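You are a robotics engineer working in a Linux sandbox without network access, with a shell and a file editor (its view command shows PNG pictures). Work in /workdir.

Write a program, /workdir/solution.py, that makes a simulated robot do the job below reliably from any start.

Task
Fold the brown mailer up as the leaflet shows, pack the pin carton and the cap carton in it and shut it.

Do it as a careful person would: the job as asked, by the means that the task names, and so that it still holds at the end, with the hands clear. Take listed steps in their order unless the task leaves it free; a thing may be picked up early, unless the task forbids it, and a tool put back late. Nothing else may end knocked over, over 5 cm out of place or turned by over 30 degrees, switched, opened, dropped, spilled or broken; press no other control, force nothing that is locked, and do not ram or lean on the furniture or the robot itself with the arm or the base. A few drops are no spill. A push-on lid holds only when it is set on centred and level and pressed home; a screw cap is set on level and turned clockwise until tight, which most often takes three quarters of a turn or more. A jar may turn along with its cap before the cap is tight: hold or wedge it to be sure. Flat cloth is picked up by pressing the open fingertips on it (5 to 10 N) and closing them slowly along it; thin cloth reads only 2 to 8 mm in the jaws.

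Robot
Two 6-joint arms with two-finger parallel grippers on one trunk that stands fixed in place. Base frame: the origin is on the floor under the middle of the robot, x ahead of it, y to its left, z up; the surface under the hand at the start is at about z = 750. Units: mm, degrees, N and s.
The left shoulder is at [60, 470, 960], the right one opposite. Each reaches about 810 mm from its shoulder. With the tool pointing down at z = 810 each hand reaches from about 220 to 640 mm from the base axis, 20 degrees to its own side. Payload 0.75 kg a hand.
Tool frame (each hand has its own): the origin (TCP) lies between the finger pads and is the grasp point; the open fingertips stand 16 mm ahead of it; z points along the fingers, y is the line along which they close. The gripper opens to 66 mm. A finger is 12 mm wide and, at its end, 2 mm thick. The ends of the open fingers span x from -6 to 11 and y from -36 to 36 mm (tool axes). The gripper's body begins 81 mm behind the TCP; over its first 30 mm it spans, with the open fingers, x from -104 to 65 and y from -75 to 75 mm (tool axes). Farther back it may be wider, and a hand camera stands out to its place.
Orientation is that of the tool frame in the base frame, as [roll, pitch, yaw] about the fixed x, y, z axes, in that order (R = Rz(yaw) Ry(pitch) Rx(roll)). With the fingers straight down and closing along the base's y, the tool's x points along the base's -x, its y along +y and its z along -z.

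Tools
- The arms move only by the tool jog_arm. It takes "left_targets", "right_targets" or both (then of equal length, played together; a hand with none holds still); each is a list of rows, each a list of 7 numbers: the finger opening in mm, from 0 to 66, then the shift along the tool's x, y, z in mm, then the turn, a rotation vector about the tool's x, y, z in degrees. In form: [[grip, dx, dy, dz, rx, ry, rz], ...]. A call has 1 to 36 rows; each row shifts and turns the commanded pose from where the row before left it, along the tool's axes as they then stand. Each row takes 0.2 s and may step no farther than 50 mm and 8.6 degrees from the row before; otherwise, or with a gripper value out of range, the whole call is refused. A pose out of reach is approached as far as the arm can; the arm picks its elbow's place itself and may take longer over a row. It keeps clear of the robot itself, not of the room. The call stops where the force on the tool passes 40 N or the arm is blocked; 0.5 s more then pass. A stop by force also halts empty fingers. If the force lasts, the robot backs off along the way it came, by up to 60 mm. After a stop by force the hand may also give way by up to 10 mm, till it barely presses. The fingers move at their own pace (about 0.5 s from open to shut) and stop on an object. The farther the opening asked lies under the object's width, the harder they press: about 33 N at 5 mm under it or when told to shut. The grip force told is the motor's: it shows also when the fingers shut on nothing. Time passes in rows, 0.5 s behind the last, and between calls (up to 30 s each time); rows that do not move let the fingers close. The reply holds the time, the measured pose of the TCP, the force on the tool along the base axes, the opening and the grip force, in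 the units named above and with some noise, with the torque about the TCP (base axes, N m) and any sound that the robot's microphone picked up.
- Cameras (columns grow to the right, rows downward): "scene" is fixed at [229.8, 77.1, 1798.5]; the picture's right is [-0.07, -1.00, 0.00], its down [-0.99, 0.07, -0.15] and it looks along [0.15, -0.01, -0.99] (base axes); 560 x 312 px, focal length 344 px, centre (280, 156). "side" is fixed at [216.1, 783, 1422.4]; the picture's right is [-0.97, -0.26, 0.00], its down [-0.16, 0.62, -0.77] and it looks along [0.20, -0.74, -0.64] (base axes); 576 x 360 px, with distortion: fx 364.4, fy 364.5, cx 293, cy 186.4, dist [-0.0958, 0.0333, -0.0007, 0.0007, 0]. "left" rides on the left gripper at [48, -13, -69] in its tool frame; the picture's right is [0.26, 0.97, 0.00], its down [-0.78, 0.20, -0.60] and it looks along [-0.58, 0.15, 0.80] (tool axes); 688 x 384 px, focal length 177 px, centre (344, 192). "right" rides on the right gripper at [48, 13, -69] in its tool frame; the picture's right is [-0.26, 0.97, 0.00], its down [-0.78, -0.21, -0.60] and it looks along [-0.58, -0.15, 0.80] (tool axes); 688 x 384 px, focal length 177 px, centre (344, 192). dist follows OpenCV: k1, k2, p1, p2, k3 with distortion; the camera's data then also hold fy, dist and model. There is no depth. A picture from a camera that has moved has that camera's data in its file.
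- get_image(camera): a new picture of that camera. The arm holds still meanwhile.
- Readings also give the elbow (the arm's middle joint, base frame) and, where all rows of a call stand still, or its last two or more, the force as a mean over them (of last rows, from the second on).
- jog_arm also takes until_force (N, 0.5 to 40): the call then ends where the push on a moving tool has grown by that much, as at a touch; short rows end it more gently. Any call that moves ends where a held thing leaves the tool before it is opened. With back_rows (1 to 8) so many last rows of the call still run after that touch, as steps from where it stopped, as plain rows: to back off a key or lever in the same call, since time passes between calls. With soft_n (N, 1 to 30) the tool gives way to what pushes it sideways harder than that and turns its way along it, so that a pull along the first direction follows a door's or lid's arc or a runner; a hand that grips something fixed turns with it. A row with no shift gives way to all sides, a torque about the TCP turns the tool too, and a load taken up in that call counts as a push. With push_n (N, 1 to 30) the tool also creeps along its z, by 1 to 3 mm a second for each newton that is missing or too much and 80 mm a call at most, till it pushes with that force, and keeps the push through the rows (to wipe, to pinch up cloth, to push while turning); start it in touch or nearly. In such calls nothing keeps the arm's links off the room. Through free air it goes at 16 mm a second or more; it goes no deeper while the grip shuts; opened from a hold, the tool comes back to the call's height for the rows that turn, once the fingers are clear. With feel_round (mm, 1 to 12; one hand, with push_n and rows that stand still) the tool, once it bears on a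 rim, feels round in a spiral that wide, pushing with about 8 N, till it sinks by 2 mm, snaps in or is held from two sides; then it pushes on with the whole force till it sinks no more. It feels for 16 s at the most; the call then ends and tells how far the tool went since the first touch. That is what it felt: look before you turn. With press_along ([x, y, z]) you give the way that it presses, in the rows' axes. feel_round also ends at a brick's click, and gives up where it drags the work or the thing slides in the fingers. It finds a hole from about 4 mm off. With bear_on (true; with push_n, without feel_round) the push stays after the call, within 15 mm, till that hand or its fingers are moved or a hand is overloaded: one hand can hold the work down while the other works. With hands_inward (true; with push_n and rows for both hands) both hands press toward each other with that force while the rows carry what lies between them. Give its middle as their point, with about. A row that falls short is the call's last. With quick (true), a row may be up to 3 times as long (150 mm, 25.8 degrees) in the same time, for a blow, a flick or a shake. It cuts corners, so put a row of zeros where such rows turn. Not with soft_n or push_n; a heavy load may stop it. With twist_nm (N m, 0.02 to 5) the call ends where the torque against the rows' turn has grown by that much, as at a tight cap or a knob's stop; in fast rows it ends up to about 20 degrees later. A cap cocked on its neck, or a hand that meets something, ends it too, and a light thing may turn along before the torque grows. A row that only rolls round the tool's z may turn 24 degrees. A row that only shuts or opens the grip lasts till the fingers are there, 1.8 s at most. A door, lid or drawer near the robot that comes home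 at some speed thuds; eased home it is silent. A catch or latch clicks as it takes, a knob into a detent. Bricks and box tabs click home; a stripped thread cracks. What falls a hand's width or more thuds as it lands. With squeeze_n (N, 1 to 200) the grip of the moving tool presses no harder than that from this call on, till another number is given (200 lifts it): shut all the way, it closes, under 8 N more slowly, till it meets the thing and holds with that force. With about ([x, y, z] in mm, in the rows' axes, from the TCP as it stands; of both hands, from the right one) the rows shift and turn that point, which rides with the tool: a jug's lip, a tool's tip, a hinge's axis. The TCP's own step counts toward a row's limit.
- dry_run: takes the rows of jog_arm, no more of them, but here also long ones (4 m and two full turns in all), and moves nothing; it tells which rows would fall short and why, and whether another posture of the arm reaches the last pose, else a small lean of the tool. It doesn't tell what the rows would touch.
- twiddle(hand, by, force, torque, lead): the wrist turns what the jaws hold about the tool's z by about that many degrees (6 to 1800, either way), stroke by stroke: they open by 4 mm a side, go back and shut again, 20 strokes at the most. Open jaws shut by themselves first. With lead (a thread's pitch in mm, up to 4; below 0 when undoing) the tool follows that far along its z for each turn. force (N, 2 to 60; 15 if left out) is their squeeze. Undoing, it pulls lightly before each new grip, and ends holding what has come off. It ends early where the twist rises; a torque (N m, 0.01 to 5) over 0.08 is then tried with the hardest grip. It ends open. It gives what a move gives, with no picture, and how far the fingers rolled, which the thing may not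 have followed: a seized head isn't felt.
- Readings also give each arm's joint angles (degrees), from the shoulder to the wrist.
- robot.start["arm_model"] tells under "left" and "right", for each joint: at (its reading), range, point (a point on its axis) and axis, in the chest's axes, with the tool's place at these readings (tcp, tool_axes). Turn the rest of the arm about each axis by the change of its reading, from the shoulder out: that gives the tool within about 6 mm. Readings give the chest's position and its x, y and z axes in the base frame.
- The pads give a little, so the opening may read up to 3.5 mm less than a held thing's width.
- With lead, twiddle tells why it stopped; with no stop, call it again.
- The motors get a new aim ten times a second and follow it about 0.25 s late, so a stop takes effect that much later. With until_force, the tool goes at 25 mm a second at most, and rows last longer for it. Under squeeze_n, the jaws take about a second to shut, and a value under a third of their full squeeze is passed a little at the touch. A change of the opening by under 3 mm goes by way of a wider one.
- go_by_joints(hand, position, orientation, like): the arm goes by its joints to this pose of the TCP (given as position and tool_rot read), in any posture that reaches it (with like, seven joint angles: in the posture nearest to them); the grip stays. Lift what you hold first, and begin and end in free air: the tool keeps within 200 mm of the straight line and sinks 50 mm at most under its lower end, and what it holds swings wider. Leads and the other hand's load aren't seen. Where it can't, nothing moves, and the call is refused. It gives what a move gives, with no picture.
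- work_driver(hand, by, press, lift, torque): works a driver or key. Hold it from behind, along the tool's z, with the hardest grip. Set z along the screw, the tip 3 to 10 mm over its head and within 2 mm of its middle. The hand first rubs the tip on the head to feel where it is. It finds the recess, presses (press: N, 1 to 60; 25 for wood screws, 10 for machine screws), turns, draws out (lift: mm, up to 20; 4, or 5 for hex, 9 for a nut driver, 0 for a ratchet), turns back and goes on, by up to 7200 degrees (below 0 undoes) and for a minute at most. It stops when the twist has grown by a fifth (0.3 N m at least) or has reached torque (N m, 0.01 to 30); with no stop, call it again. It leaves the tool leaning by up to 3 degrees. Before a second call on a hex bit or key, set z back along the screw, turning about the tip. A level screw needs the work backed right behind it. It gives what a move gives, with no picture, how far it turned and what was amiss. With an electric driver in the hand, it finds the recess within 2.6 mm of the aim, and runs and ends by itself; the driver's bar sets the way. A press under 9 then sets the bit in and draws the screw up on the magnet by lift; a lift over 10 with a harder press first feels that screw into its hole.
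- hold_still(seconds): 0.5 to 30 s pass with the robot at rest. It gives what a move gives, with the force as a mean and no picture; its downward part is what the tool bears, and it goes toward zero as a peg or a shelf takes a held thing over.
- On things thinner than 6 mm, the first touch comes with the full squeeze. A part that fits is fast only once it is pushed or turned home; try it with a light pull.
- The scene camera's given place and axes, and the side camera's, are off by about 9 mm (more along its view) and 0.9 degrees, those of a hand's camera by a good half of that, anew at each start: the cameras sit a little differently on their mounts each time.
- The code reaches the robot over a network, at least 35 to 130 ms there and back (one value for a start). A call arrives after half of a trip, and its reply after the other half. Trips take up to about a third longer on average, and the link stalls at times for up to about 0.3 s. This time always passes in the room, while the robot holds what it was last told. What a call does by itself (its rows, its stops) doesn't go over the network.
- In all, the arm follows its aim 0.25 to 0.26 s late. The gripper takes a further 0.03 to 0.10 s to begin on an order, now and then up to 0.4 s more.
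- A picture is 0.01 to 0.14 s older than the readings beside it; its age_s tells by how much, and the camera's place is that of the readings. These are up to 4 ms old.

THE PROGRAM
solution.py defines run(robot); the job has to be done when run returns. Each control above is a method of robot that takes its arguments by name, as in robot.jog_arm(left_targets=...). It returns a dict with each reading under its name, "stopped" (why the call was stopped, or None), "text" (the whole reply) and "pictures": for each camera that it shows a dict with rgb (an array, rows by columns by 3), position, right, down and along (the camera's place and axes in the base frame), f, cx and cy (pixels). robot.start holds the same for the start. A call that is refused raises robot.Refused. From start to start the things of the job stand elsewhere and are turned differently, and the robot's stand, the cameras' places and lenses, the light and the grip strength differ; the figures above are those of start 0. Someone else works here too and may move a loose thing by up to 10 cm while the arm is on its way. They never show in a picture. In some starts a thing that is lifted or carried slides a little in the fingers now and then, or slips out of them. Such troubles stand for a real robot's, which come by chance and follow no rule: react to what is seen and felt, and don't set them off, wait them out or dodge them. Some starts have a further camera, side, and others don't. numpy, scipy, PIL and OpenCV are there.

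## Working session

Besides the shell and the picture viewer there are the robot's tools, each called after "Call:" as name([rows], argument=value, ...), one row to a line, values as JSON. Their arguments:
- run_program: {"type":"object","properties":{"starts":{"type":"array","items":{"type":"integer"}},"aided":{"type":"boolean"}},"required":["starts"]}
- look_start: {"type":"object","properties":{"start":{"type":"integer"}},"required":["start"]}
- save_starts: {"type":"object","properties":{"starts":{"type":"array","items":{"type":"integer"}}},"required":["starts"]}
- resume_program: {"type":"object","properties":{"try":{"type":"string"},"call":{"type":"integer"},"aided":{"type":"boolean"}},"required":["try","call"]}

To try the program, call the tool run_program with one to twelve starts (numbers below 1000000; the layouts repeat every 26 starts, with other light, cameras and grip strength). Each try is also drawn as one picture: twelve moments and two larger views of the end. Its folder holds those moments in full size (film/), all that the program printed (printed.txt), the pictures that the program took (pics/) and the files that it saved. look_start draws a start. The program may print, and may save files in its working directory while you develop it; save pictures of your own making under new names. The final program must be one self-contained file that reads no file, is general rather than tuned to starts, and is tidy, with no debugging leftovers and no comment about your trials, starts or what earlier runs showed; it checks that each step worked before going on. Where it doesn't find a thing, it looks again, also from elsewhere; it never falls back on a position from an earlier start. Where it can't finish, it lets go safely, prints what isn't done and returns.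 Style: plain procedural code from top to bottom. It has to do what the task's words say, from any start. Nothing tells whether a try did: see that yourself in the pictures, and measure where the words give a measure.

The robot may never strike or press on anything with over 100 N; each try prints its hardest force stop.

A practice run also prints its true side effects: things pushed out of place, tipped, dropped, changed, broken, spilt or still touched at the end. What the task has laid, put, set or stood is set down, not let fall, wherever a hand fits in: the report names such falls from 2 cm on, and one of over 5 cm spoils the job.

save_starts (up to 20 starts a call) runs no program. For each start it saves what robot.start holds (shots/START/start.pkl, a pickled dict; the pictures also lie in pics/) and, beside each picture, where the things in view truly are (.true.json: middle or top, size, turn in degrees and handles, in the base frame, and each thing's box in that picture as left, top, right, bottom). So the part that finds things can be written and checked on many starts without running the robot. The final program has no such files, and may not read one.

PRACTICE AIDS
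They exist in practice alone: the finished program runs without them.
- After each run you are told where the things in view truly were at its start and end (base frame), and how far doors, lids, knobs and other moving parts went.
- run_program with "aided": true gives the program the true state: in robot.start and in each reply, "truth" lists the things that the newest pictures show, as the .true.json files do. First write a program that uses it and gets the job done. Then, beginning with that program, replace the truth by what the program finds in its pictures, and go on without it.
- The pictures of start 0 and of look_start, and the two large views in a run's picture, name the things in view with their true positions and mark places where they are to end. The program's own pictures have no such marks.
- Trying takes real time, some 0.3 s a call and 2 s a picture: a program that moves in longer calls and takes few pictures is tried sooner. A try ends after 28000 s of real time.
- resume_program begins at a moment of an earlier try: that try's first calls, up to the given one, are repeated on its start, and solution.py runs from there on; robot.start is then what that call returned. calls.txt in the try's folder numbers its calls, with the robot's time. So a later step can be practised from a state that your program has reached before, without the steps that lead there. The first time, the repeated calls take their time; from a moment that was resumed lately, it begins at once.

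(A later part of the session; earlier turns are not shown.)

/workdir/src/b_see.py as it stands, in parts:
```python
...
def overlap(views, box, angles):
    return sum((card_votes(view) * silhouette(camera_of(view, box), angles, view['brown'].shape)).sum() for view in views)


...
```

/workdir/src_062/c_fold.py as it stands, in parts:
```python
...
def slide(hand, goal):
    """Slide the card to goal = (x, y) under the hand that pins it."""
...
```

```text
truly, at the start (base frame, mm): brown mailer middle [386.0, 21.0, 751.0], turned -124.0 degrees; pin carton middle [605.0, 187.0, 758.0], turned -85.0 degrees; brown mailer inside top [390.0, 19.0, 753.0], turned -124.0 degrees; cap carton middle [337.0, -223.0, 759.0], turned -166.0 degrees; brown mailer left front ear middle [380.0, 155.0, 751.0], turned to -0.0 degrees (shut 90.0, open 0.0); brown mailer left outer wall middle [452.0, 119.0, 751.0], turned to -0.0 degrees (shut 90.0, open 0.0); brown mailer left wall top middle [470.0, 147.0, 751.0], turned to -0.0 degrees (shut 90.0, open 0.0); brown mailer left inner wall middle [488.0, 173.0, 751.0], turned to -0.0 degrees (shut 90.0, open 0.0); brown mailer front wall middle [319.0, 66.0, 751.0], turned to 0.0 degrees (shut 90.0, open 0.0); brown mailer left back ear middle [512.0, 66.0, 751.0], turned to 0.0 degrees (shut 90.0, open 0.0); brown mailer right wall top middle [303.0, -104.0, 751.0], turned to -0.0 degrees (shut 90.0, open 0.0); brown mailer back wall middle [454.0, -24.0, 751.0], turned to -0.0 degrees (shut 90.0, open 0.0); brown mailer right inner wall middle [285.0, -131.0, 751.0], turned to -0.0 degrees (shut 90.0, open 0.0); brown mailer right outer wall middle [321.0, -77.0, 751.0], turned to -0.0 degrees (shut 90.0, open 0.0); brown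 mailer right back ear middle [393.0, -112.0, 751.0], turned to 0.0 degrees (shut 90.0, open 0.0); brown mailer right front ear middle [261.0, -24.0, 751.0], turned to -0.0 degrees (shut 90.0, open 0.0)
truly, at the end (base frame, mm): brown mailer middle [436.0, 7.0, 751.0], turned -86.0 degrees; pin carton middle [557.0, 276.0, 758.0], turned -90.0 degrees; brown mailer inside top [440.0, 7.0, 753.0], turned -86.0 degrees; cap carton middle [471.0, -311.0, 759.0], turned 140.0 degrees; green plug middle [345.0, -605.0, 757.0], turned -90.0 degrees; red plug middle [417.0, -605.0, 757.0], turned -90.0 degrees; white plug middle [381.0, -683.0, 757.0], turned -90.0 degrees; black plug middle [489.0, -603.0, 757.0], turned -90.0 degrees; blue plug middle [453.0, -685.0, 757.0], turned -90.0 degrees; yellow plug middle [525.0, -685.0, 757.0], turned -90.0 degrees; brown mailer left inner wall middle [422.0, 189.0, 752.0], turned to -0.0 degrees (shut 90.0, open 0.0); brown mailer right inner wall middle [450.0, -176.0, 752.0], turned to -0.0 degrees (shut 90.0, open 0.0)
truly, parts that move: brown mailer left front ear turns from 90 (shut) to 0 (open) degrees: -0 at the start, -0 to 4 on the way, 0.8 at the end; brown mailer left outer wall turns from 90 (shut) to 0 (open) degrees: -0 at the start, -0.2 to 4.1 on the way, 0.1 at the end; brown mailer left wall top turns from 90 (shut) to 0 (open) degrees: -0 at the start, -0 to 2.8 on the way, 0.1 at the end; brown mailer left inner wall turns from 90 (shut) to 0 (open) degrees: -0 at the start, -0 to -0 on the way, -0 at the end; brown mailer front wall turns from 90 (shut) to 0 (open) degrees: 0 at the start, 0 to 1.7 on the way, 1.1 at the end; brown mailer left back ear turns from 90 (shut) to 0 (open) degrees: 0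 at the start, -23 to 0.1 on the way, -8.8 at the end; brown mailer right wall top turns from 90 (shut) to 0 (open) degrees: -0 at the start, -1 to -0 on the way, -0.1 at the end; brown mailer back wall turns from 90 (shut) to 0 (open) degrees: -0 at the start, -0.1 to 146.3 on the way, 82.2 at the end
SUMMARY step 4 t 723.9 real 1055 ['4:the front wall does not stand', '4:the front wall does not stand', '4:the front wall does not stand'] [-1 5 1 y0]

start 20: the program ran to its end; ended at 1224 s after 504 calls; force stops 0; side effects: none; picture: runs/064_start20/film.png
truly, at the start (base frame, mm): brown mailer middle [373.0, -95.0, 751.0], turned -100.0 degrees; pin carton middle [306.0, 253.0, 758.0], turned -84.0 degrees; brown mailer inside top [377.0, -96.0, 753.0], turned -100.0 degrees; cap carton middle [452.0, -442.0, 759.0], turned 51.0 degrees; brown mailer right inner wall middle [341.0, -275.0, 751.0], turned to -0.0 degrees (shut 90.0, open 0.0); brown mailer left front ear middle [314.0, 25.0, 751.0], turned to -0.0 degrees (shut 90.0, open 0.0); brown mailer right wall top middle [347.0, -244.0, 751.0], turned to -0.0 degrees (shut 90.0, open 0.0); brown mailer right back ear middle [433.0, -215.0, 751.0], turned to 0.0 degrees (shut 90.0, open 0.0); brown mailer right outer wall middle [353.0, -211.0, 751.0], turned to -0.0 degrees (shut 90.0, open 0.0); brown mailer left outer wall middle [394.0, 21.0, 751.0], turned to -0.0 degrees (shut 90.0, open 0.0); brown mailer right lid wing middle [514.0, -221.0, 751.0], turned to 0.0 degrees (shut 90.0, open 0.0); brown mailer left wall top middle [400.0, 53.0, 751.0], turned to -0.0 degrees (shut 90.0, open 0.0); brown mailer front wall middle [294.0, -81.0, 751.0], turned to 0.0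 degrees (shut 90.0, open 0.0); brown mailer left inner wall middle [406.0, 85.0, 751.0], turned to -0.0 degrees (shut 90.0, open 0.0); brown mailer right front ear middle [276.0, -187.0, 751.0], turned to -0.0 degrees (shut 90.0, open 0.0); brown mailer left back ear middle [471.0, -4.0, 751.0], turned to 0.0 degrees (shut 90.0, open 0.0)
truly, at the end (base frame, mm): brown mailer middle [329.0, 6.0, 751.0], turned -112.0 degrees; pin carton middle [347.0, 45.0, 761.0], turned 146.0 degrees; brown mailer inside top [333.0, 5.0, 753.0], turned -112.0 degrees; cap carton middle [321.0, -24.0, 762.0], turned 158.0 degrees; green plug middle [345.0, -605.0, 757.0], turned -90.0 degrees; red plug middle [417.0, -605.0, 757.0], turned -90.0 degrees; white plug middle [381.0, -683.0, 757.0], turned -90.0 degrees; black plug middle [489.0, -603.0, 757.0], turned -90.0 degrees; blue plug middle [453.0, -685.0, 757.0], turned -90.0 degrees; yellow plug middle [525.0, -685.0, 757.0], turned -90.0 degrees
truly, parts that move: brown mailer right inner wall turns from 90 (shut) to 0 (open) degrees: -0 at the start, -0.8 to 114 on the way, 101.8 at the end; brown mailer left front ear turns from 90 (shut) to 0 (open) degrees: -0 at the start, -10.4 to 144.5 on the way, 89.4 at the end; brown mailer right wall top turns from 90 (shut) to 0 (open) degrees: -0 at the start, -1.2 to 97.8 on the way, 77.3 at the end; brown mailer right back ear turns from 90 (shut) to 0 (open) degrees: 0 at the start, -23.8 to 144.7 on the way, 89.5 at the end; brown mailer right outer wall turns from 90 (shut) to 0 (open) degrees: -0 at the start, -1 to 90.4 on the way, 89.7 at the end; brown mailer left outer wall turns from 90 (shut) to 0 (open) degrees: -0 at the start, -0.2 to 90.4 on the way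, 89.5 at the end; brown mailer right lid wing turns from 90 (shut) to 0 (open) degrees: 0 at the start, 0 to 149.8 on the way, 88.9 at the end; brown mailer left wall top turns from 90 (shut) to 0 (open) degrees: -0 at the start, -1.1 to 98.5 on the way, 92.5 at the end
SUMMARY step 13 t 1224.3 real 1897 ['10:the right hand cannot reach there', '13:it does not stay shut'] [-6 -3 1 y-1]

start 22: the program ran to its end; ended at 1237 s after 537 calls; force stops 1, the hardest at 45 N; side effects: none; picture: runs/064_start22/film.png
truly, at the start (base frame, mm): brown mailer middle [370.0, -129.0, 751.0], turned -109.0 degrees; pin carton middle [535.0, 178.0, 758.0], turned 156.0 degrees; brown mailer inside top [374.0, -130.0, 753.0], turned -109.0 degrees; cap carton middle [441.0, -466.0, 759.0], turned -136.0 degrees; brown mailer right back ear middle [410.0, -256.0, 751.0], turned to 0.0 degrees (shut 90.0, open 0.0); brown mailer right inner wall middle [310.0, -301.0, 751.0], turned to -0.0 degrees (shut 90.0, open 0.0); brown mailer right lid wing middle [490.0, -274.0, 751.0], turned to 0.0 degrees (shut 90.0, open 0.0); brown mailer left front ear middle [330.0, -1.0, 751.0], turned to -0.0 degrees (shut 90.0, open 0.0); brown mailer right wall top middle [321.0, -271.0, 751.0], turned to -0.0 degrees (shut 90.0, open 0.0); brown mailer right outer wall middle [332.0, -240.0, 751.0], turned to -0.0 degrees (shut 90.0, open 0.0); brown mailer front wall middle [294.0, -102.0, 751.0], turned to 0.0 degrees (shut 90.0, open 0.0); brown mailer left outer wall middle [409.0, -17.0, 751.0], turned to -0.0 degrees (shut 90.0, open 0.0); brown mailer left wall top middle [420.0, 14.0, 751.0], turned to -0.0 degrees (shut 90.0, open 0.0); brown mailer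 left inner wall middle [430.0, 44.0, 751.0], turned to -0.0 degrees (shut 90.0, open 0.0); brown mailer lid middle [522.0, -181.0, 751.0], turned to -0.0 degrees (shut 90.0, open 0.0); brown mailer back wall middle [447.0, -155.0, 751.0], turned to -0.0 degrees (shut 90.0, open 0.0)
truly, at the end (base frame, mm): brown mailer middle [382.0, 9.0, 751.0], turned -94.0 degrees; pin carton middle [385.0, 31.0, 761.0], turned -3.0 degrees; brown mailer inside top [386.0, 9.0, 753.0], turned -94.0 degrees; cap carton middle [441.0, -471.0, 759.0], turned -137.0 degrees; green plug middle [345.0, -655.0, 757.0], turned -90.0 degrees; red plug middle [417.0, -655.0, 757.0], turned -90.0 degrees; white plug middle [381.0, -733.0, 757.0], turned -90.0 degrees; black plug middle [489.0, -653.0, 757.0], turned -90.0 degrees; blue plug middle [453.0, -735.0, 757.0], turned -90.0 degrees; yellow plug middle [525.0, -735.0, 757.0], turned -90.0 degrees
truly, parts that move: brown mailer right back ear turns from 90 (shut) to 0 (open) degrees: 0 at the start, -21.3 to 143.3 on the way, 89.4 at the end; brown mailer right inner wall turns from 90 (shut) to 0 (open) degrees: -0 at the start, -14.7 to 119.4 on the way, 105.8 at the end; brown mailer right lid wing turns from 90 (shut) to 0 (open) degrees: 0 at the start, -0.4 to 102.3 on the way, 74.8 at the end; brown mailer left front ear turns from 90 (shut) to 0 (open) degrees: -0 at the start, -16.6 to 139.4 on the way, 89.5 at the end; brown mailer right wall top turns from 90 (shut) to 0 (open) degrees: -0 at the start, -1 to 89.6 on the way, 73.2 at the end; brown mailer right outer wall turns from 90 (shut) to 0 (open) degrees: -0 at the start, -1.2 to 91.4 on the way, 89.7 at the end; brown mailer front wall turns from 90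 (shut) to 0 (open) degrees: 0 at the start, 0 to 142.3 on the way, 88.7 at the end; brown mailer left outer wall turns from 90 (shut) to 0 (open) degrees: -0 at the start, -0.2 to 90.4 on the way, 89.7 at the end
SUMMARY step 10 t 1237.2 real 1805 ['1:a carton slipped out of the fingers', '4:the front wall does not stand', '8:stopped in row 4 (right hand): the force on the to', '10:the right hand cannot reach there', '10:the right hand cannot reach there', '10:the right hand cannot reach there'] [3 1 1 y0]

start 106: the program ran to its end; ended at 519 s after 214 calls; force stops 0; side effects: none; picture: runs/064_start106/film.png
truly, at the start (base frame, mm): brown mailer middle [390.0, 0.0, 751.0], turned -114.0 degrees; pin carton middle [494.0, 417.0, 758.0], turned 158.0 degrees; brown mailer inside top [394.0, -2.0, 753.0], turned -114.0 degrees; cap carton middle [373.0, -272.0, 759.0], turned 87.0 degrees; brown mailer right front ear middle [273.0, -65.0, 751.0], turned to -0.0 degrees (shut 90.0, open 0.0); brown mailer right wall top middle [328.0, -137.0, 751.0], turned to -0.0 degrees (shut 90.0, open 0.0); brown mailer right outer wall middle [341.0, -107.0, 751.0], turned to -0.0 degrees (shut 90.0, open 0.0); brown mailer right inner wall middle [315.0, -166.0, 751.0], turned to -0.0 degrees (shut 90.0, open 0.0); brown mailer left front ear middle [362.0, 131.0, 751.0], turned to -0.0 degrees (shut 90.0, open 0.0); brown mailer front wall middle [317.0, 33.0, 751.0], turned to 0.0 degrees (shut 90.0, open 0.0); brown mailer right back ear middle [418.0, -131.0, 751.0], turned to 0.0 degrees (shut 90.0, open 0.0); brown mailer left outer wall middle [439.0, 107.0, 751.0], turned to -0.0 degrees (shut 90.0, open 0.0); brown mailer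 left wall top middle [453.0, 137.0, 751.0], turned to -0.0 degrees (shut 90.0, open 0.0); brown mailer left inner wall middle [466.0, 166.0, 751.0], turned to -0.0 degrees (shut 90.0, open 0.0); brown mailer back wall middle [464.0, -34.0, 751.0], turned to -0.0 degrees (shut 90.0, open 0.0); brown mailer right lid wing middle [496.0, -156.0, 751.0], turned to 0.0 degrees (shut 90.0, open 0.0)
truly, at the end (base frame, mm): brown mailer middle [349.0, 5.0, 752.0], turned -85.0 degrees; pin carton middle [494.0, 417.0, 758.0], turned 158.0 degrees; brown mailer inside top [353.0, 5.0, 753.0], turned -85.0 degrees; cap carton middle [471.0, -317.0, 759.0], turned 140.0 degrees; white plug middle [331.0, -533.0, 757.0], turned -90.0 degrees; green plug middle [295.0, -455.0, 757.0], turned -90.0 degrees; red plug middle [367.0, -455.0, 757.0], turned -90.0 degrees; blue plug middle [403.0, -535.0, 757.0], turned -90.0 degrees; black plug middle [439.0, -453.0, 757.0], turned -90.0 degrees; yellow plug middle [475.0, -535.0, 757.0], turned -90.0 degrees; brown mailer left inner wall middle [332.0, 187.0, 752.0], turned to 0.2 degrees (shut 90.0, open 0.0); brown mailer right inner wall middle [366.0, -177.0, 752.0], turned to -0.0 degrees (shut 90.0, open 0.0); brown mailer left wall top middle [335.0, 155.0, 752.0], turned to 0.4 degrees (shut 90.0, open 0.0)
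truly, parts that move: brown mailer right front ear turns from 90 (shut) to 0 (open) degrees: -0 at the start, -0 to 0.1 on the way, 0.1 at the end; brown mailer right wall top turns from 90 (shut) to 0 (open) degrees: -0 at the start, -0.1 to -0 on the way, -0.1 at the end; brown mailer right outer wall turns from 90 (shut) to 0 (open) degrees: -0 at the start, -0 to 0.2 on the way, 0 at the end; brown mailer right inner wall turns from 90 (shut) to 0 (open) degrees: -0 at the start, -0.1 to -0 on the way, -0 at the end; brown mailer left front ear turns from 90 (shut) to 0 (open) degrees: -0 at the start, -0 to 1.4 on the way, 1.4 at the end; brown mailer front wall turns from 90 (shut) to 0 (open) degrees: 0 at the start, 0 to 0.1 on the way, 0.1 at the end; brown mailer right back ear turns from 90 (shut) to 0 (open) degrees: 0 at the start, -0.1 to 0.2 on the way, 0.2 at the end; brown mailer left outer wall turns from 90 (shut) to 0 (open) degrees: -0 at the start, -0.3 to 0.1 on the way, -0.2 at the end
SUMMARY step 3 t 519.0 real 704 ['3:the back wall did not come up', '3:the back wall did not come up', '3:the back wall did not come up'] [1 -2 2 y0]

start 109: the program ran to its end; ended at 698 s after 303 calls; force stops 0; side effects: none; picture: runs/064_start109/film.png
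truly, at the start (base frame, mm): brown mailer middle [347.0, 13.0, 751.0], turned -97.0 degrees; pin carton middle [307.0, 330.0, 758.0], turned -135.0 degrees; brown mailer inside top [351.0, 13.0, 753.0], turned -97.0 degrees; cap carton middle [402.0, -326.0, 759.0], turned 80.0 degrees; brown mailer right inner wall middle [324.0, -168.0, 751.0], turned to -0.0 degrees (shut 90.0, open 0.0); brown mailer right wall top middle [328.0, -136.0, 751.0], turned to -0.0 degrees (shut 90.0, open 0.0); brown mailer left inner wall middle [371.0, 195.0, 751.0], turned to -0.0 degrees (shut 90.0, open 0.0); brown mailer left wall top middle [367.0, 163.0, 751.0], turned to -0.0 degrees (shut 90.0, open 0.0); brown mailer left outer wall middle [363.0, 130.0, 751.0], turned to -0.0 degrees (shut 90.0, open 0.0); brown mailer right back ear middle [412.0, -103.0, 751.0], turned to 0.0 degrees (shut 90.0, open 0.0); brown mailer right outer wall middle [332.0, -104.0, 751.0], turned to -0.0 degrees (shut 90.0, open 0.0); brown mailer left back ear middle [440.0, 110.0, 751.0], turned to 0.0 degrees (shut 90.0, open 0.0); brown mailer left front ear middle [282.0, 130.0, 751.0], turned to -0.0 degrees (shut 90.0, open 0.0); brown mailer right lid wing middle [494.0, -105.0, 751.0], turned to 0.0 degrees (shut 90.0, open 0.0); brown mailer right front ear middle [255.0, -83.0, 751.0], turned to -0.0 degrees (shut 90.0, open 0.0); brown mailer left lid wing middle [519.0, 90.0, 751.0], turned to 0.0 degrees (shut 90.0, open 0.0)
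truly, at the end (base frame, mm): brown mailer middle [416.0, 2.0, 751.0], turned -84.0 degrees; pin carton middle [468.0, 325.0, 758.0], turned -140.0 degrees; brown mailer inside top [420.0, 2.0, 753.0], turned -84.0 degrees; cap carton middle [469.0, -329.0, 759.0], turned 140.0 degrees; green plug middle [295.0, -505.0, 757.0], turned -90.0 degrees; red plug middle [367.0, -505.0, 757.0], turned -90.0 degrees; white plug middle [331.0, -583.0, 757.0], turned -90.0 degrees; blue plug middle [403.0, -585.0, 757.0], turned -90.0 degrees; black plug middle [439.0, -503.0, 757.0], turned -90.0 degrees; yellow plug middle [475.0, -585.0, 757.0], turned -90.0 degrees; brown mailer left inner wall middle [399.0, 184.0, 752.0], turned to -0.0 degrees (shut 90.0, open 0.0); brown mailer right inner wall middle [434.0, -180.0, 752.0], turned to 0.2 degrees (shut 90.0, open 0.0)
truly, parts that move: brown mailer right inner wall turns from 90 (shut) to 0 (open) degrees: -0 at the start, -0.5 to 0.3 on the way, 0.2 at the end; brown mailer right wall top turns from 90 (shut) to 0 (open) degrees: -0 at the start, -0.8 to 0.1 on the way, 0 at the end; brown mailer left inner wall turns from 90 (shut) to 0 (open) degrees: -0 at the start, -0 to -0 on the way, -0 at the end; brown mailer left wall top turns from 90 (shut) to 0 (open) degrees: -0 at the start, -0 to 2.9 on the way, 0.5 at the end; brown mailer left outer wall turns from 90 (shut) to 0 (open) degrees: -0 at the start, -0.2 to 4.3 on the way, 0.4 at the end; brown mailer right back ear turns from 90 (shut) to 0 (open) degrees: 0 at the start, -24.3 to 0.1 on the way, -9.9 at the end; brown mailer right outer wall turns from 90 (shut) to 0 (open) degrees: -0 at the start, -1.5 to 0.3 on the way, 0 at the end; brown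 mailer left back ear turns from 90 (shut) to 0 (open) degrees: 0 at the start, -24.3 to 0.1 on the way, -9.9 at the end
SUMMARY step 4 t 698.1 real 982 ['4:the front wall does not stand', '4:the front wall does not stand', '4:the front wall does not stand'] [-1 0 1 y1]

start 116: the program ran to its end; ended at 717 s after 304 calls; force stops 0; side effects: none; picture: runs/064_start116/film.png
truly, at the start (base frame, mm): brown mailer middle [326.0, -7.0, 751.0], turned -70.0 degrees; pin carton middle [315.0, 318.0, 758.0], turned 84.0 degrees; brown mailer inside top [330.0, -5.0, 753.0], turned -70.0 degrees; cap carton middle [348.0, -275.0, 759.0], turned 25.0 degrees; brown mailer right outer wall middle [366.0, -118.0, 751.0], turned to -0.0 degrees (shut 90.0, open 0.0); brown mailer right front ear middle [288.0, -135.0, 751.0], turned to -0.0 degrees (shut 90.0, open 0.0); brown mailer right wall top middle [377.0, -149.0, 751.0], turned to -0.0 degrees (shut 90.0, open 0.0); brown mailer left back ear middle [364.0, 121.0, 751.0], turned to 0.0 degrees (shut 90.0, open 0.0); brown mailer left wall top middle [275.0, 135.0, 751.0], turned to -0.0 degrees (shut 90.0, open 0.0); brown mailer left outer wall middle [286.0, 104.0, 751.0], turned to -0.0 degrees (shut 90.0, open 0.0); brown mailer right inner wall middle [388.0, -179.0, 751.0], turned to -0.0 degrees (shut 90.0, open 0.0); brown mailer left inner wall middle [264.0, 165.0, 751.0], turned to -0.0 degrees (shut 90.0, open 0.0); brown mailer right back ear middle [437.0, -81.0, 751.0], turned to 0.0 degrees (shut 90.0, open 0.0); brown mailer front wall middle [250.0, -34.0, 751.0], turned to 0.0 degrees (shut 90.0, open 0.0); brown mailer left lid wing middle [444.0, 140.0, 751.0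], turned to 0.0 degrees (shut 90.0, open 0.0); brown mailer left front ear middle [215.0, 67.0, 751.0], turned to -0.0 degrees (shut 90.0, open 0.0)
truly, at the end (base frame, mm): brown mailer middle [409.0, 2.0, 751.0], turned -87.0 degrees; pin carton middle [469.0, 325.0, 758.0], turned 40.0 degrees; brown mailer inside top [413.0, 2.0, 753.0], turned -87.0 degrees; cap carton middle [469.0, -313.0, 759.0], turned -40.0 degrees; green plug middle [295.0, -555.0, 757.0], turned -90.0 degrees; red plug middle [367.0, -555.0, 757.0], turned -90.0 degrees; white plug middle [331.0, -633.0, 757.0], turned -90.0 degrees; black plug middle [439.0, -553.0, 757.0], turned -90.0 degrees; blue plug middle [403.0, -635.0, 757.0], turned -90.0 degrees; yellow plug middle [475.0, -635.0, 757.0], turned -90.0 degrees; brown mailer left inner wall middle [398.0, 184.0, 752.0], turned to 0.0 degrees (shut 90.0, open 0.0); brown mailer right inner wall middle [419.0, -181.0, 752.0], turned to -0.0 degrees (shut 90.0, open 0.0)
truly, parts that move: brown mailer right outer wall turns from 90 (shut) to 0 (open) degrees: -0 at the start, -1.3 to 0.3 on the way, 0 at the end; brown mailer right front ear turns from 90 (shut) to 0 (open) degrees: -0 at the start, -0 to 0.2 on the way, 0.2 at the end; brown mailer right wall top turns from 90 (shut) to 0 (open) degrees: -0 at the start, -1.1 to -0 on the way, -0 at the end; brown mailer left back ear turns from 90 (shut) to 0 (open) degrees: 0 at the start, -25.2 to 0.2 on the way, -10.3 at the end; brown mailer left wall top turns from 90 (shut) to 0 (open) degrees: -0 at the start, -0 to 1 on the way, -0 at the end; brown mailer left outer wall turns from 90 (shut) to 0 (open) degrees: -0 at the start, -0.2 to 1.3 on the way, 0.5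 at the end; brown mailer right inner wall turns from 90 (shut) to 0 (open) degrees: -0 at the start, -0.7 to -0 on the way, -0 at the end; brown mailer left inner wall turns from 90 (shut) to 0 (open) degrees: -0 at the start, -0 to 0.1 on the way, 0 at the end
SUMMARY step 4 t 716.5 real 1007 ['4:the front wall does not stand', '4:the front wall does not stand', '4:the front wall does not stand'] [1 1 1 y0]

start 119: the program ran to its end; ended at 850 s after 358 calls; force stops 0; side effects: none; picture: runs/064_start119/film.png
truly, at the start (base frame, mm): brown mailer middle [317.0, 61.0, 751.0], turned -84.0 degrees; pin carton middle [315.0, 365.0, 758.0], turned -115.0 degrees; brown mailer inside top [321.0, 61.0, 753.0], turned -84.0 degrees; cap carton middle [522.0, -155.0, 759.0], turned 100.0 degrees; brown mailer right wall top middle [334.0, -89.0, 751.0], turned to -0.0 degrees (shut 90.0, open 0.0); brown mailer right inner wall middle [338.0, -121.0, 751.0], turned to -0.0 degrees (shut 90.0, open 0.0); brown mailer right outer wall middle [330.0, -56.0, 751.0], turned to -0.0 degrees (shut 90.0, open 0.0); brown mailer right back ear middle [408.0, -37.0, 751.0], turned to 0.0 degrees (shut 90.0, open 0.0); brown mailer right front ear middle [250.0, -55.0, 751.0], turned to -0.0 degrees (shut 90.0, open 0.0); brown mailer right lid wing middle [488.0, -19.0, 751.0], turned to 0.0 degrees (shut 90.0, open 0.0); brown mailer back wall middle [398.0, 70.0, 751.0], turned to -0.0 degrees (shut 90.0, open 0.0); brown mailer front wall middle [237.0, 52.0, 751.0], turned to 0.0 degrees (shut 90.0, open 0.0); brown mailer left inner wall middle [296.0, 243.0, 751.0], turned to -0.0 degrees (shut 90.0, open 0.0); brown mailer lid middle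 [476.0, 79.0, 751.0], turned to -0.0 degrees (shut 90.0, open 0.0); brown mailer left back ear middle [384.0, 177.0, 751.0], turned to 0.0 degrees (shut 90.0, open 0.0); brown mailer left wall top middle [300.0, 211.0, 751.0], turned to -0.0 degrees (shut 90.0, open 0.0)
truly, at the end (base frame, mm): brown mailer middle [423.0, 0.0, 751.0], turned -81.0 degrees; pin carton middle [468.0, 370.0, 758.0], turned -141.0 degrees; brown mailer inside top [427.0, 1.0, 753.0], turned -81.0 degrees; cap carton middle [499.0, -320.0, 759.0], turned 141.0 degrees; green plug middle [295.0, -505.0, 757.0], turned -90.0 degrees; white plug middle [331.0, -583.0, 757.0], turned -90.0 degrees; red plug middle [367.0, -505.0, 757.0], turned -90.0 degrees; blue plug middle [403.0, -585.0, 757.0], turned -90.0 degrees; black plug middle [439.0, -503.0, 757.0], turned -90.0 degrees; yellow plug middle [475.0, -585.0, 757.0], turned -90.0 degrees; brown mailer left inner wall middle [394.0, 181.0, 752.0], turned to 0.7 degrees (shut 90.0, open 0.0); brown mailer right inner wall middle [451.0, -180.0, 752.0], turned to 0.0 degrees (shut 90.0, open 0.0); brown mailer left wall top middle [399.0, 149.0, 752.0], turned to -0.1 degrees (shut 90.0, open 0.0)
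truly, parts that move: brown mailer right wall top turns from 90 (shut) to 0 (open) degrees: -0 at the start, -0.8 to -0 on the way, -0 at the end; brown mailer right inner wall turns from 90 (shut) to 0 (open) degrees: -0 at the start, -0.4 to 0.1 on the way, 0 at the end; brown mailer right outer wall turns from 90 (shut) to 0 (open) degrees: -0 at the start, -1.4 to 0.3 on the way, 0 at the end; brown mailer right back ear turns from 90 (shut) to 0 (open) degrees: 0 at the start, -23.2 to 0.3 on the way, -9.2 at the end; brown mailer right front ear turns from 90 (shut) to 0 (open) degrees: -0 at the start, -0 to 0.2 on the way, 0.2 at the end; brown mailer right lid wing turns from 90 (shut) to 0 (open) degrees: 0 at the start, 0 to 79.9 on the way, 19.3 at the end; brown mailer back wall turns from 90 (shut) to 0 (open) degrees: -0 at the start, -0.1 to 146.3 on the way, 80.9 at the end; brown mailer front wall turns from 90 (shut) to 0 (open) degrees: 0 at the start, 0 to 1.8 on the way, 0.5 at the end
SUMMARY step 4 t 849.9 real 1177 ['3:the back wall did not come up', '4:the front wall does not stand', '4:the front wall does not stand', '4:the front wall does not stand'] [-1 -5 1 y0]

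start 101: the program ran to its end; ended at 1009 s after 416 calls; force stops 0; side effects: none; picture: runs/064_start101/film.png
truly, at the start (base frame, mm): brown mailer middle [371.0, 30.0, 751.0], turned -86.0 degrees; pin carton middle [373.0, 336.0, 758.0], turned -93.0 degrees; brown mailer inside top [375.0, 30.0, 753.0], turned -86.0 degrees; cap carton middle [301.0, -339.0, 759.0], turned -10.0 degrees; brown mailer left front ear middle [284.0, 132.0, 751.0], turned to -0.0 degrees (shut 90.0, open 0.0); brown mailer left outer wall middle [362.0, 148.0, 751.0], turned to -0.0 degrees (shut 90.0, open 0.0); brown mailer left wall top middle [360.0, 180.0, 751.0], turned to -0.0 degrees (shut 90.0, open 0.0); brown mailer left inner wall middle [358.0, 212.0, 751.0], turned to -0.0 degrees (shut 90.0, open 0.0); brown mailer front wall middle [290.0, 24.0, 751.0], turned to 0.0 degrees (shut 90.0, open 0.0); brown mailer left back ear middle [443.0, 143.0, 751.0], turned to 0.0 degrees (shut 90.0, open 0.0); brown mailer back wall middle [452.0, 35.0, 751.0], turned to -0.0 degrees (shut 90.0, open 0.0); brown mailer right front ear middle [299.0, -83.0, 751.0], turned to -0.0 degrees (shut 90.0, open 0.0); brown mailer left lid wing middle [524.0, 139.0, 751.0], turned to 0.0 degrees (shut 90.0, open 0.0); brown mailer right outer wall middle [379.0, -88.0, 751.0], turned to -0.0 degrees (shut 90.0, open 0.0); brown mailer right wall top middle [381.0, -121.0, 751.0], turned to -0.0 degrees (shut 90.0, open 0.0); brown mailer lid middle [531.0, 41.0, 751.0], turned to -0.0 degrees (shut 90.0, open 0.0)
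truly, at the end (base frame, mm): brown mailer middle [379.0, 4.0, 751.0], turned -88.0 degrees; pin carton middle [466.0, 329.0, 758.0], turned -140.0 degrees; brown mailer inside top [383.0, 4.0, 753.0], turned -88.0 degrees; cap carton middle [301.0, -339.0, 759.0], turned -10.0 degrees; green plug middle [295.0, -555.0, 757.0], turned -90.0 degrees; red plug middle [367.0, -555.0, 757.0], turned -90.0 degrees; white plug middle [331.0, -633.0, 757.0], turned -90.0 degrees; black plug middle [439.0, -553.0, 757.0], turned -90.0 degrees; blue plug middle [403.0, -635.0, 757.0], turned -90.0 degrees; yellow plug middle [475.0, -635.0, 757.0], turned -90.0 degrees; brown mailer right inner wall middle [386.0, -179.0, 752.0], turned to 0.0 degrees (shut 90.0, open 0.0); brown mailer left wall top middle [374.0, 130.0, 801.0], turned to 35.0 degrees (shut 90.0, open 0.0)
truly, parts that move: brown mailer left front ear turns from 90 (shut) to 0 (open) degrees: -0 at the start, -9.8 to 140.9 on the way, 84.9 at the end; brown mailer left outer wall turns from 90 (shut) to 0 (open) degrees: -0 at the start, -0.3 to 90.5 on the way, 51.8 at the end; brown mailer left wall top turns from 90 (shut) to 0 (open) degrees: -0 at the start, -0.8 to 62.1 on the way, 35 at the end; brown mailer left inner wall turns from 90 (shut) to 0 (open) degrees: -0 at the start, -0 to 134.2 on the way, 76 at the end; brown mailer front wall turns from 90 (shut) to 0 (open) degrees: 0 at the start, 0 to 139.6 on the way, 83 at the end; brown mailer left back ear turns from 90 (shut) to 0 (open) degrees: 0 at the start, -13.1 to 143.9 on the way, 84.8 at the end; brown mailer back wall turns from 90 (shut) to 0 (open) degrees: -0 at the start, -0 to 142.4 on the way, 83.5 at the end; brown mailer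 right front ear turns from 90 (shut) to 0 (open) degrees: -0 at the start, -9.8 to 139.1 on the way, 81.3 at the end
SUMMARY step 7 t 1008.9 real 1643 ['7:its tab did not click home', '7:its tab did not click home', '7:its tab did not click home'] [-1 2 1 y0] Ltop=35

start 102: the program ran to its end; ended at 1436 s after 598 calls; force stops 2, the hardest at 45 N; side effects: none; picture: runs/064_start102/film.png
truly, at the start (base frame, mm): brown mailer middle [346.0, 37.0, 751.0], turned -116.0 degrees; pin carton middle [424.0, 312.0, 758.0], turned -14.0 degrees; brown mailer inside top [349.0, 35.0, 753.0], turned -116.0 degrees; cap carton middle [383.0, -277.0, 759.0], turned -119.0 degrees; brown mailer right inner wall middle [267.0, -128.0, 751.0], turned to -0.0 degrees (shut 90.0, open 0.0); brown mailer right wall top middle [281.0, -99.0, 751.0], turned to -0.0 degrees (shut 90.0, open 0.0); brown mailer right back ear middle [371.0, -94.0, 751.0], turned to 0.0 degrees (shut 90.0, open 0.0); brown mailer right outer wall middle [295.0, -70.0, 751.0], turned to -0.0 degrees (shut 90.0, open 0.0); brown mailer right lid wing middle [448.0, -121.0, 751.0], turned to 0.0 degrees (shut 90.0, open 0.0); brown mailer right front ear middle [228.0, -26.0, 751.0], turned to -0.0 degrees (shut 90.0, open 0.0); brown mailer back wall middle [419.0, 2.0, 751.0], turned to -0.0 degrees (shut 90.0, open 0.0); brown mailer left front ear middle [320.0, 168.0, 751.0], turned to -0.0 degrees (shut 90.0, open 0.0); brown mailer lid middle [490.0, -32.0, 751.0], turned to -0.0 degrees (shut 90.0, open 0.0); brown mailer left outer wall middle [396.0, 143.0, 751.0], turned to -0.0 degrees (shut 90.0, open 0.0); brown mailer front wall middle [273.0,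 72.0, 751.0], turned to 0.0 degrees (shut 90.0, open 0.0); brown mailer left wall top middle [411.0, 173.0, 751.0], turned to -0.0 degrees (shut 90.0, open 0.0)
truly, at the end (base frame, mm): brown mailer middle [285.0, 38.0, 751.0], turned -118.0 degrees; pin carton middle [308.0, 78.0, 761.0], turned -20.0 degrees; brown mailer inside top [289.0, 37.0, 753.0], turned -118.0 degrees; cap carton middle [279.0, 4.0, 762.0], turned -32.0 degrees; green plug middle [345.0, -505.0, 757.0], turned -90.0 degrees; white plug middle [381.0, -583.0, 757.0], turned -90.0 degrees; red plug middle [417.0, -505.0, 757.0], turned -90.0 degrees; blue plug middle [453.0, -585.0, 757.0], turned -90.0 degrees; black plug middle [489.0, -503.0, 757.0], turned -90.0 degrees; yellow plug middle [525.0, -585.0, 757.0], turned -90.0 degrees; brown mailer left lid wing middle [336.0, 99.0, 854.0], turned to 87.9 degrees (shut 90.0, open 0.0); brown mailer left wall top middle [325.0, 114.0, 810.0], turned to 94.5 degrees (shut 90.0, open 0.0); brown mailer left front ear middle [298.0, 128.0, 780.0], turned to 89.4 degrees (shut 90.0, open 0.0)
truly, parts that move: brown mailer right inner wall turns from 90 (shut) to 0 (open) degrees: -0 at the start, -9.5 to 113.3 on the way, 85.4 at the end; brown mailer right wall top turns from 90 (shut) to 0 (open) degrees: -0 at the start, -1.3 to 95.1 on the way, 93.9 at the end; brown mailer right back ear turns from 90 (shut) to 0 (open) degrees: 0 at the start, -18 to 145.4 on the way, 89.5 at the end; brown mailer right outer wall turns from 90 (shut) to 0 (open) degrees: -0 at the start, -1.5 to 91.3 on the way, 89.5 at the end; brown mailer right lid wing turns from 90 (shut) to 0 (open) degrees: 0 at the start, 0 to 155 on the way, 82.4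 at the end; brown mailer right front ear turns from 90 (shut) to 0 (open) degrees: -0 at the start, -17.2 to 144.3 on the way, 89.4 at the end; brown mailer back wall turns from 90 (shut) to 0 (open) degrees: -0 at the start, -0.1 to 144.3 on the way, 91.1 at the end; brown mailer left front ear turns from 90 (shut) to 0 (open) degrees: -0 at the start, -17.2 to 142.2 on the way, 89.4 at the end
SUMMARY step 13 t 1435.8 real 2171 ['3:the back wall springs back too far', '7:stopped in row 7 (left hand): the force on the too', '8:stopped in row 5 (right hand): the force on the to', '10:the cap carton caught on something', '13:it does not stay shut', '13:the right hand cannot reach there', '13:the right hand cannot reach there'] [-4 -2 1 y0] Lfe=89 Llidw=88 Ltop=94
```

```bash
cd /workdir
for s in 10 116; do echo "--- $s"; W=130 ./lg 64.$s 3 4 'Lfe|Rfe|Lbe|Rbe|Rlidw|lid' | head -22; done; for s in 7 20 13 101 102 22; do echo "--- $s"; W=130 ./lg 64.$s 3 4 'Lfe|Rfe|Lbe|Rbe|Rlidw|lid' | grep -E "lean|peel|slid" | cut -c1-100 | head -8; done
```

```text
--- 10
115 LOC s (319.1 1.8 -6.0) sh0.97 {b=86} [-1 -2 2 y0] b=86
117 LOC s (319.2 1.7 -6.0) sh0.97 {b=86} [-1 -2 2 y0]
119 lid pinch l(58 58 106) e(-0.4 -0.2 -3.4) F(0 -1 0) g2.0 [-2 -1 2 y0] b=86
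120 slid l(57 60 107) e(-0.8 1.8 -3.2) F(1 -1 0) g2.0 [-4 2 2 y0] b=85
122 LOC s (402.7 3.4 -0.1) sh0.99 {b=85} [-2 -1 1 y0]
124 LOC s (402.7 3.6 -0.2) sh0.98 {b=85} [-2 -2 1 y0] b=84
128 hold l(19 69 5) e(-2.1 1.5 2.1) F(-4 2 21) [-2 -2 1 y0] b=84
131 LOC s+r (403.2 3.8 -0.2) sh0.99 {b=86 Rw=10} [-2 -2 1 y0] b=84
131 lean [26, 20, 14] [-2 -2 1 y0] b=84
137 down r(-124 24 1) e(-3.1 0.4 0.9) F(-0 0 3) [-2 -3 1 y0] b=84
138 edge r(-109 21 2) e(2.5 -3.2 0.6) F(-12 2 -0) [0 -2 1 y1] b=84
139 lift r(-108 22 3) e(1.0 -1.7 -2.3) F(-7 5 -2) [2 -2 1 y1] b=84 f=1
140 peel 17.6 r(-64 10 45) e(25.0 -13.5 -1.1) F(0 1 -0) [2 -2 1 y2] b=84
142 set r(-113 22 47) e(0.5 -1.5 0.4) F(0 1 0) [2 -2 1 y2] b=84
143 LOC s (406.2 3.8 1.5) sh0.99 {b=85} [-1 -2 1 y0] b=84
146 down r(-123 24 1) e(-2.6 -0.1 0.8) F(1 0 1) [-1 -2 1 y0] b=84
147 edge r(-109 23 1) e(2.4 -1.5 0.3) F(-12 4 6) [0 -2 1 y0] b=84
148 lift r(-108 21 3) e(0.8 -2.7 -1.8) F(-9 0 -1) [1 -2 1 y1] b=84 f=2
149 peel 17.2 r(-65 10 44) e(24.0 -14.3 -1.5) F(1 4 -0) [2 -2 1 y1] b=84
151 set r(-115 21 47) e(-1.4 -2.6 0.5) F(1 2 0) [2 -2 1 y1] b=84
152 LOC s (408.9 4.2 3.0) sh0.99 {b=85} [-1 -2 1 y0] b=84
155 down r(-121 23 1) e(-0.8 -1.1 1.0) F(-0 -1 3) [-1 -2 1 y0] b=84
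--- 116
123 LOC s (326.0 -1.7 -0.3) sh0.99 {b=87} [-1 2 2 y0] b=87
125 LOC s (326.1 -1.8 -0.3) sh0.99 {b=87} [-1 2 2 y0]
127 lid pinch l(53 59 109) e(-0.6 0.9 -0.8) F(-0 -1 -0) g1.8 [-2 2 2 y-1] b=87
128 slid l(54 59 109) e(-0.1 0.8 -2.2) F(-2 2 -1) g1.8 [-4 2 2 y0] b=85
130 LOC s (402.5 0.3 0.1) sh0.99 {b=86} [-1 2 1 y0]
132 LOC s (402.4 0.4 0.0) sh0.99 {b=86} [-1 2 1 y0] b=85
136 hold l(19 69 5) e(-2.4 2.5 2.4) F(-3 3 23) [-1 2 1 y0] b=85
139 LOC s+r (402.2 0.3 0.1) sh0.97 {b=85 Rw=12} [-1 2 1 y0] b=85
139 lean [20, 14] [-1 2 1 y0] b=85
145 down r(-123 23 0) e(-2.2 -0.9 -0.1) F(1 2 6) [-1 2 1 y0] b=85
146 edge r(-110 21 0) e(1.7 -2.7 0.1) F(-12 3 6) [1 2 1 y0] b=85
147 lift r(-109 20 2) e(0.6 -3.6 -2.6) F(-9 0 -1) [1 2 1 y1] b=85 f=1
148 peel 18.3 r(-63 7 44) e(27.0 -17.4 -0.4) F(-1 -3 0) [2 2 1 y1] b=85
150 set r(-115 23 46) e(-1.5 -1.1 -0.7) F(-0 1 -1) [2 2 1 y1] b=85
151 LOC s (404.2 -0.1 1.1) sh0.97 {b=84} [0 2 1 y0] b=85
154 down r(-123 24 0) e(-2.6 -0.2 0.1) F(-1 0 3) [0 1 1 y0] b=85
155 edge r(-109 21 0) e(2.4 -3.0 0.0) F(-12 -0 2) [2 2 1 y1] b=85
156 lift r(-109 21 0) e(0.5 -3.5 -3.9) F(-7 5 -1) [2 2 1 y1] b=85
157 peel 18.3 r(-65 6 42) e(23.9 -18.0 -3.1) F(0 -1 -2) [3 2 1 y1] b=85
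159 set r(-116 21 47) e(-2.2 -2.6 0.1) F(-0 0 -1) [3 2 1 y1] b=85
160 LOC s (407.3 0.1 2.7) sh0.99 {b=85} [0 2 1 y-1] b=85
163 down r(-121 24 0) e(-1.0 0.2 -0.0) F(1 3 1) [0 2 1 y-1] b=85
--- 7
136 slid l(49 58 110) e(-4.2 -0.1 -0.5) F(-1 2 1) g1.9 [-10 5 2 y0] b=86
147 lean [] [-5 6 1 y0] b=86
156 peel 22.6 r(-58 8 42) e(31.0 -15.5 -2.5) F(-1 -3 -0) [-2 5 1 y2] b=86
165 peel 22.6 r(-58 9 41) e(29.4 -15.0 -4.0) F(1 1 -0) [-1 5 1 y2] b=86
174 peel 20.9 r(-58 7 43) e(29.4 -16.6 -1.7) F(-2 -2 1) [-1 5 1 y1] b=86
203 lean [14] [-5 6 1 y0] b=85
212 peel 15.8 r(-62 7 47) e(26.2 -16.7 2.4) F(-3 -4 1) [-1 5 1 y2] b=85
221 peel 13.9 r(-63 8 48) e(24.5 -16.4 3.3) F(-3 -4 -0) [-1 5 1 y2] b=85
--- 20
108 slid l(56 57 111) e(0.1 -0.5 0.6) F(0 -0 -1) g1.8 [-6 -1 3 y0] b=86
119 lean [26, 20, 14] [-7 0 1 y0] b=85
128 peel 16.3 r(-63 9 46) e(25.6 -14.6 1.2) F(-1 -0 -1) [-3 0 1 y2] b=84
137 peel 15.5 r(-64 10 47) e(25.8 -14.2 2.3) F(-1 -3 -1) [-4 0 1 y1] b=84
146 peel 14.5 r(-66 10 46) e(23.2 -14.3 1.3) F(2 2 0) [-3 1 1 y1] b=84
--- 13
128 slid l(59 58 109) e(-0.6 -0.2 -1.8) F(0 -0 -0) g2.3 [-4 2 2 y0] b=85
139 lean [20, 14] [-3 1 1 y0] b=85
148 peel 20.4 r(-60 11 43) e(29.2 -12.6 -1.1) F(0 2 -1) [0 2 1 y1] b=85
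157 peel 19.0 r(-62 10 44) e(28.0 -13.8 -0.4) F(0 1 -0) [-1 2 1 y2] b=85
166 peel 18.2 r(-63 8 44) e(26.6 -15.7 -0.6) F(-2 -1 0) [-1 2 1 y1] b=85
195 lean [26, 20, 14] [-4 1 1 y0] b=85 f=1
204 peel 6.4 r(-85 19 40) e(5.0 -4.7 -4.1) F(-5 1 -1) [2 1 1 y3] b=85 f=50
--- 101
116 slid l(58 58 109) e(-1.7 -0.1 -1.7) F(-3 1 -0) g2.0 [-6 4 2 y0] Lin=1 b=82
127 lean [20, 14] [-3 4 1 y0] Lin=1 b=82
136 peel 19.1 r(-60 11 45) e(29.6 -12.7 1.0) F(3 5 -1) [0 5 1 y2] Lin=1 b=82
145 peel 17.7 r(-63 11 45) e(27.1 -13.4 0.5) F(-2 -2 0) [0 5 1 y1] Lin=1 b=82
154 peel 16.1 r(-60 11 48) e(28.6 -13.3 4.2) F(-2 -3 1) [2 5 1 y2] Lin=1 b=82 f=2
--- 102
151 slid l(55 59 111) e(-0.0 0.9 -0.2) F(1 -0 1) g1.9 [-7 2 2 y0] Lin=1 b=84
162 lean [20, 14] [-5 -1 1 y0] Lin=1 b=83
171 peel 18.9 r(-61 11 46) e(28.3 -13.2 0.1) F(0 2 -1) [-1 0 1 y2] Lin=1 b=83
180 peel 19.9 r(-61 9 44) e(27.7 -14.5 -1.9) F(0 1 -0) [0 0 1 y2] Lin=1 b=83 f=3
189 peel 5.3 r(-82 20 45) e(6.4 -3.5 -1.5) F(-5 2 0) [-1 0 1 y2] Lin=1 b=83 f=55
--- 22
123 slid l(57 57 108) e(-2.2 -1.1 -2.9) F(0 -1 -0) g1.8 [1 0 2 y0] Ltop=1 b=84
134 lean [26, 20, 14] [1 0 1 y0] Ltop=1 b=84
143 peel 17.2 r(-64 10 46) e(25.6 -14.1 -0.2) F(-0 0 0) [5 1 1 y2] Ltop=1 b=83
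152 peel 16.2 r(-63 10 47) e(25.4 -13.8 1.1) F(0 3 -0) [6 1 1 y2] Ltop=1 b=83
161 peel 15.5 r(-66 8 46) e(23.1 -15.5 -0.0) F(-1 -1 -1) [6 0 1 y2] Ltop=1 b=83
186 slid l(63 59 110) e(-1.1 1.1 0.3) F(-2 0 0) g1.7 [4 1 2 y0] b=82 f=1
197 lean [26, 20, 14] [2 0 1 y0] b=81 f=1
206 peel 3.8 r(-85 21 44) e(3.9 -2.7 -1.6) F(-4 3 0) [6 1 1 y2] b=81 f=51
```

```bash
cd /workdir && for d in runs/06[24]_*; do r=${d#runs/0}; r=${r/_start/.}; echo "$r wing: $(./lg $r 2 3 | grep -E ' peel' | awk '{print $3}' | tr '\n' ' ') side: $(./lg $r 6 8 | grep -E ' peel' | awk '{print $3}' | tr '\n' ' ')"; done; W=130 ./lg 64.106 2 3 | grep -v dragged| head -30; W=130 ./lg 64.119 2 3 | grep -v dragged | sed -n '4,18p'
```

```text
62.1 wing: 2.4  side: 5.6 5.8 5.8 5.6 
62.10 wing: 1.9  side: 
62.13 wing:  side: 
62.17 wing: 1.4  side: 4.0 3.9 4.7 4.8 7.2 7.7 
62.20 wing: 2.2  side: 4.7 6.2 5.8 6.6 
62.22 wing: 2.4  side: 4.5 4.7 -0.4 6.6 
62.3 wing: 14.1 18.3  side: 6.5 6.7 -0.3 4.2 
62.7 wing: 14.1 18.5  side: 
64.10 wing: 2.2  side: 
64.101 wing: 14.6 18.9  side: 0.8 5.8 5.9 6.1 5.6 6.4 
64.102 wing: 13.2 17.8  side: 4.4 4.5 6.2 5.8 6.3 5.4 
64.106 wing: 15.9 19.7 20.2 19.5  side: 
64.109 wing: 1.3  side: 
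64.116 wing: 17.2 21.8  side: 
64.119 wing: 16.7 21.0 20.5  side: 
64.13 wing: 15.7 20.1  side: 4.6 4.8 5.3 4.3 
64.17 wing: 2.1  side: 
64.20 wing: 12.5  side: 0.4 4.7 0.2 6.9 
64.22 wing: 2.2  side: 5.2 5.0 2.6 8.2 6.6 5.7 
64.7 wing: 1.7  side: 6.2 7.0 0.4 6.1 
45 LOC s (390.1 0.6 -24.7) sh0.99 {} [0 -1 1 y1] 
48 LOC s (390.2 0.3 -24.7) sh0.99 {} [0 0 1 y1] 
51 hold l(79 109 4) e(-1.3 3.8 1.4) F(-7 0 11) [0 0 2 y1] 
54 hold r(82 -108 4) e(1.7 -2.9 1.6) F(-2 -3 14) [0 0 2 y0] 
55  r(80 -105 4) e(0.3 0.5 1.7) F(1 -5 11) [7 5 2 y-4] 
56  r(79 -105 4) e(-1.1 0.1 1.6) F(-2 2 9) [6 5 2 y-4] 
61 LOC s (345.8 5.8 -4.6) sh0.99 {} [0 -1 2 y1] 
64 LOC s (345.9 5.7 -4.6) sh1.00 {} [0 -1 2 y1] 
67 hold l(80 109 4) e(-0.2 3.7 1.5) F(-4 1 12) [0 -1 2 y1] 
70 hold r(79 -107 4) e(-0.8 -2.2 1.5) F(-2 -1 14) [0 -1 2 y1] 
71  r(85 -108 4) e(5.1 -2.6 1.7) F(-3 1 11) [4 -3 2 y1] 
72  r(85 -109 4) e(5.1 -3.7 1.8) F(2 2 7) [4 -3 2 y1] 
77 LOC s (343.3 -1.5 0.7) sh0.99 {} [1 0 2 y0] 
80 LOC s (343.5 -1.6 0.7) sh0.99 {} [1 0 2 y0] 
83 hold l(167 22 4) e(-1.4 2.2 1.2) F(-2 0 23) [1 0 2 y0] 
86 down r(174 -138 2) e(-0.8 -2.0 1.4) F(-3 -2 5) [1 0 2 y0] 
87 edge r(173 -125 2) e(-2.1 2.9 0.4) F(2 -15 -0) [1 1 2 y0] 
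88 lift r(174 -123 6) e(-0.7 1.5 -0.2) F(-1 -14 -0) [2 1 2 y0] Rlidw=5
89 peel 15.9 r(154 -75 47) e(-20.7 32.8 8.1) F(-1 -0 0) [2 2 2 y0] Rlidw=28
91 set r(176 -131 41) e(0.6 0.4 0.1) F(2 1 -0) [2 2 2 y0] Rlidw=28
94 down r(175 -139 2) e(0.3 -2.1 1.6) F(-3 -0 2) [2 2 2 y0] Rlidw=28
95 edge r(147 -84 8) e(-28.1 43.8 5.7) F(0 -1 -1) [2 2 2 y0] Rlidw=45
96 lift r(147 -82 9) e(-27.6 41.5 3.0) F(2 1 -3) [2 2 2 y0] Rlidw=50
97 peel 19.7 r(154 -84 34) e(-21.2 23.2 -5.7) F(1 -2 -1) [2 2 2 y0] Rlidw=76
99 set r(175 -133 40) e(-0.1 -1.6 -0.6) F(0 -1 -1) [2 2 2 y0] Rlidw=40
104 clamp r(170 -84 9) e(-0.4 -0.4 0.5) F(-1 -1 -1) [12 -10 2 y7] Rlidw=53
109 hold l(-1 144 7) e(-0.7 2.2 4.8) F(-7 12 34) [13 -11 2 y7] Lin=1 Rlidw=52
111 140 r(-34 -85 87) e(-7.6 1.7 -3.1) F(0 -0 -1) [13 -12 2 y8] Lin=2 Ltop=-1
113 back r(61 -190 158) e(1.5 -0.1 -2.3) F(2 0 -2) [14 -12 2 y8] Lin=2 Ltop=-1
116 LOC s+r (357.9 -11.8 8.4) sh0.94 {Rw=12} [0 -1 2 y1] Lin=2 Ltop=-1
66 hold r(79 -108 4) e(-0.7 -2.8 1.6) F(0 0 12) [0 -3 2 y-1] 
67  r(89 -116 4) e(8.6 -10.6 1.8) F(-0 3 11) [7 -3 2 y1] 
68  r(88 -116 4) e(7.9 -11.3 1.8) F(-2 -6 11) [6 -4 2 y1] 
73 LOC s (330.7 3.7 1.1) sh1.00 {} [0 -4 1 y0] 
76 LOC s (330.9 3.9 1.2) sh0.98 {} [0 -4 1 y0] 
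79 hold l(167 22 4) e(-0.7 1.7 1.5) F(0 -4 21) [0 -4 2 y0] 
82 down r(175 -139 2) e(-0.1 -2.4 1.9) F(-2 -2 4) [0 -4 2 y0] 
83 edge r(174 -124 2) e(-1.4 3.8 0.2) F(3 -15 -1) [1 -1 2 y0] 
84 lift r(174 -123 5) e(-0.7 1.0 -1.4) F(1 -13 -0) [1 0 2 y0] Rlidw=3
85 peel 16.7 r(152 -77 44) e(-22.7 29.4 4.0) F(-3 -2 1) [1 0 2 y0] Rlidw=26
87 set r(175 -131 42) e(0.1 0.7 1.0) F(4 2 -0) [1 0 2 y0] Rlidw=26
90 down r(176 -139 2) e(0.9 -2.4 1.9) F(-1 -3 6) [1 0 2 y0] Rlidw=26
91 edge r(147 -84 7) e(-28.1 43.6 5.0) F(3 1 -0) [1 0 2 y0] Rlidw=44
92 lift r(147 -83 9) e(-28.4 40.6 2.6) F(0 1 -2) [1 0 2 y0] Rlidw=46
93 peel 21.0 r(151 -84 32) e(-23.5 22.6 -7.9) F(1 -1 -3) [1 0 2 y0] Rlidw=72
```

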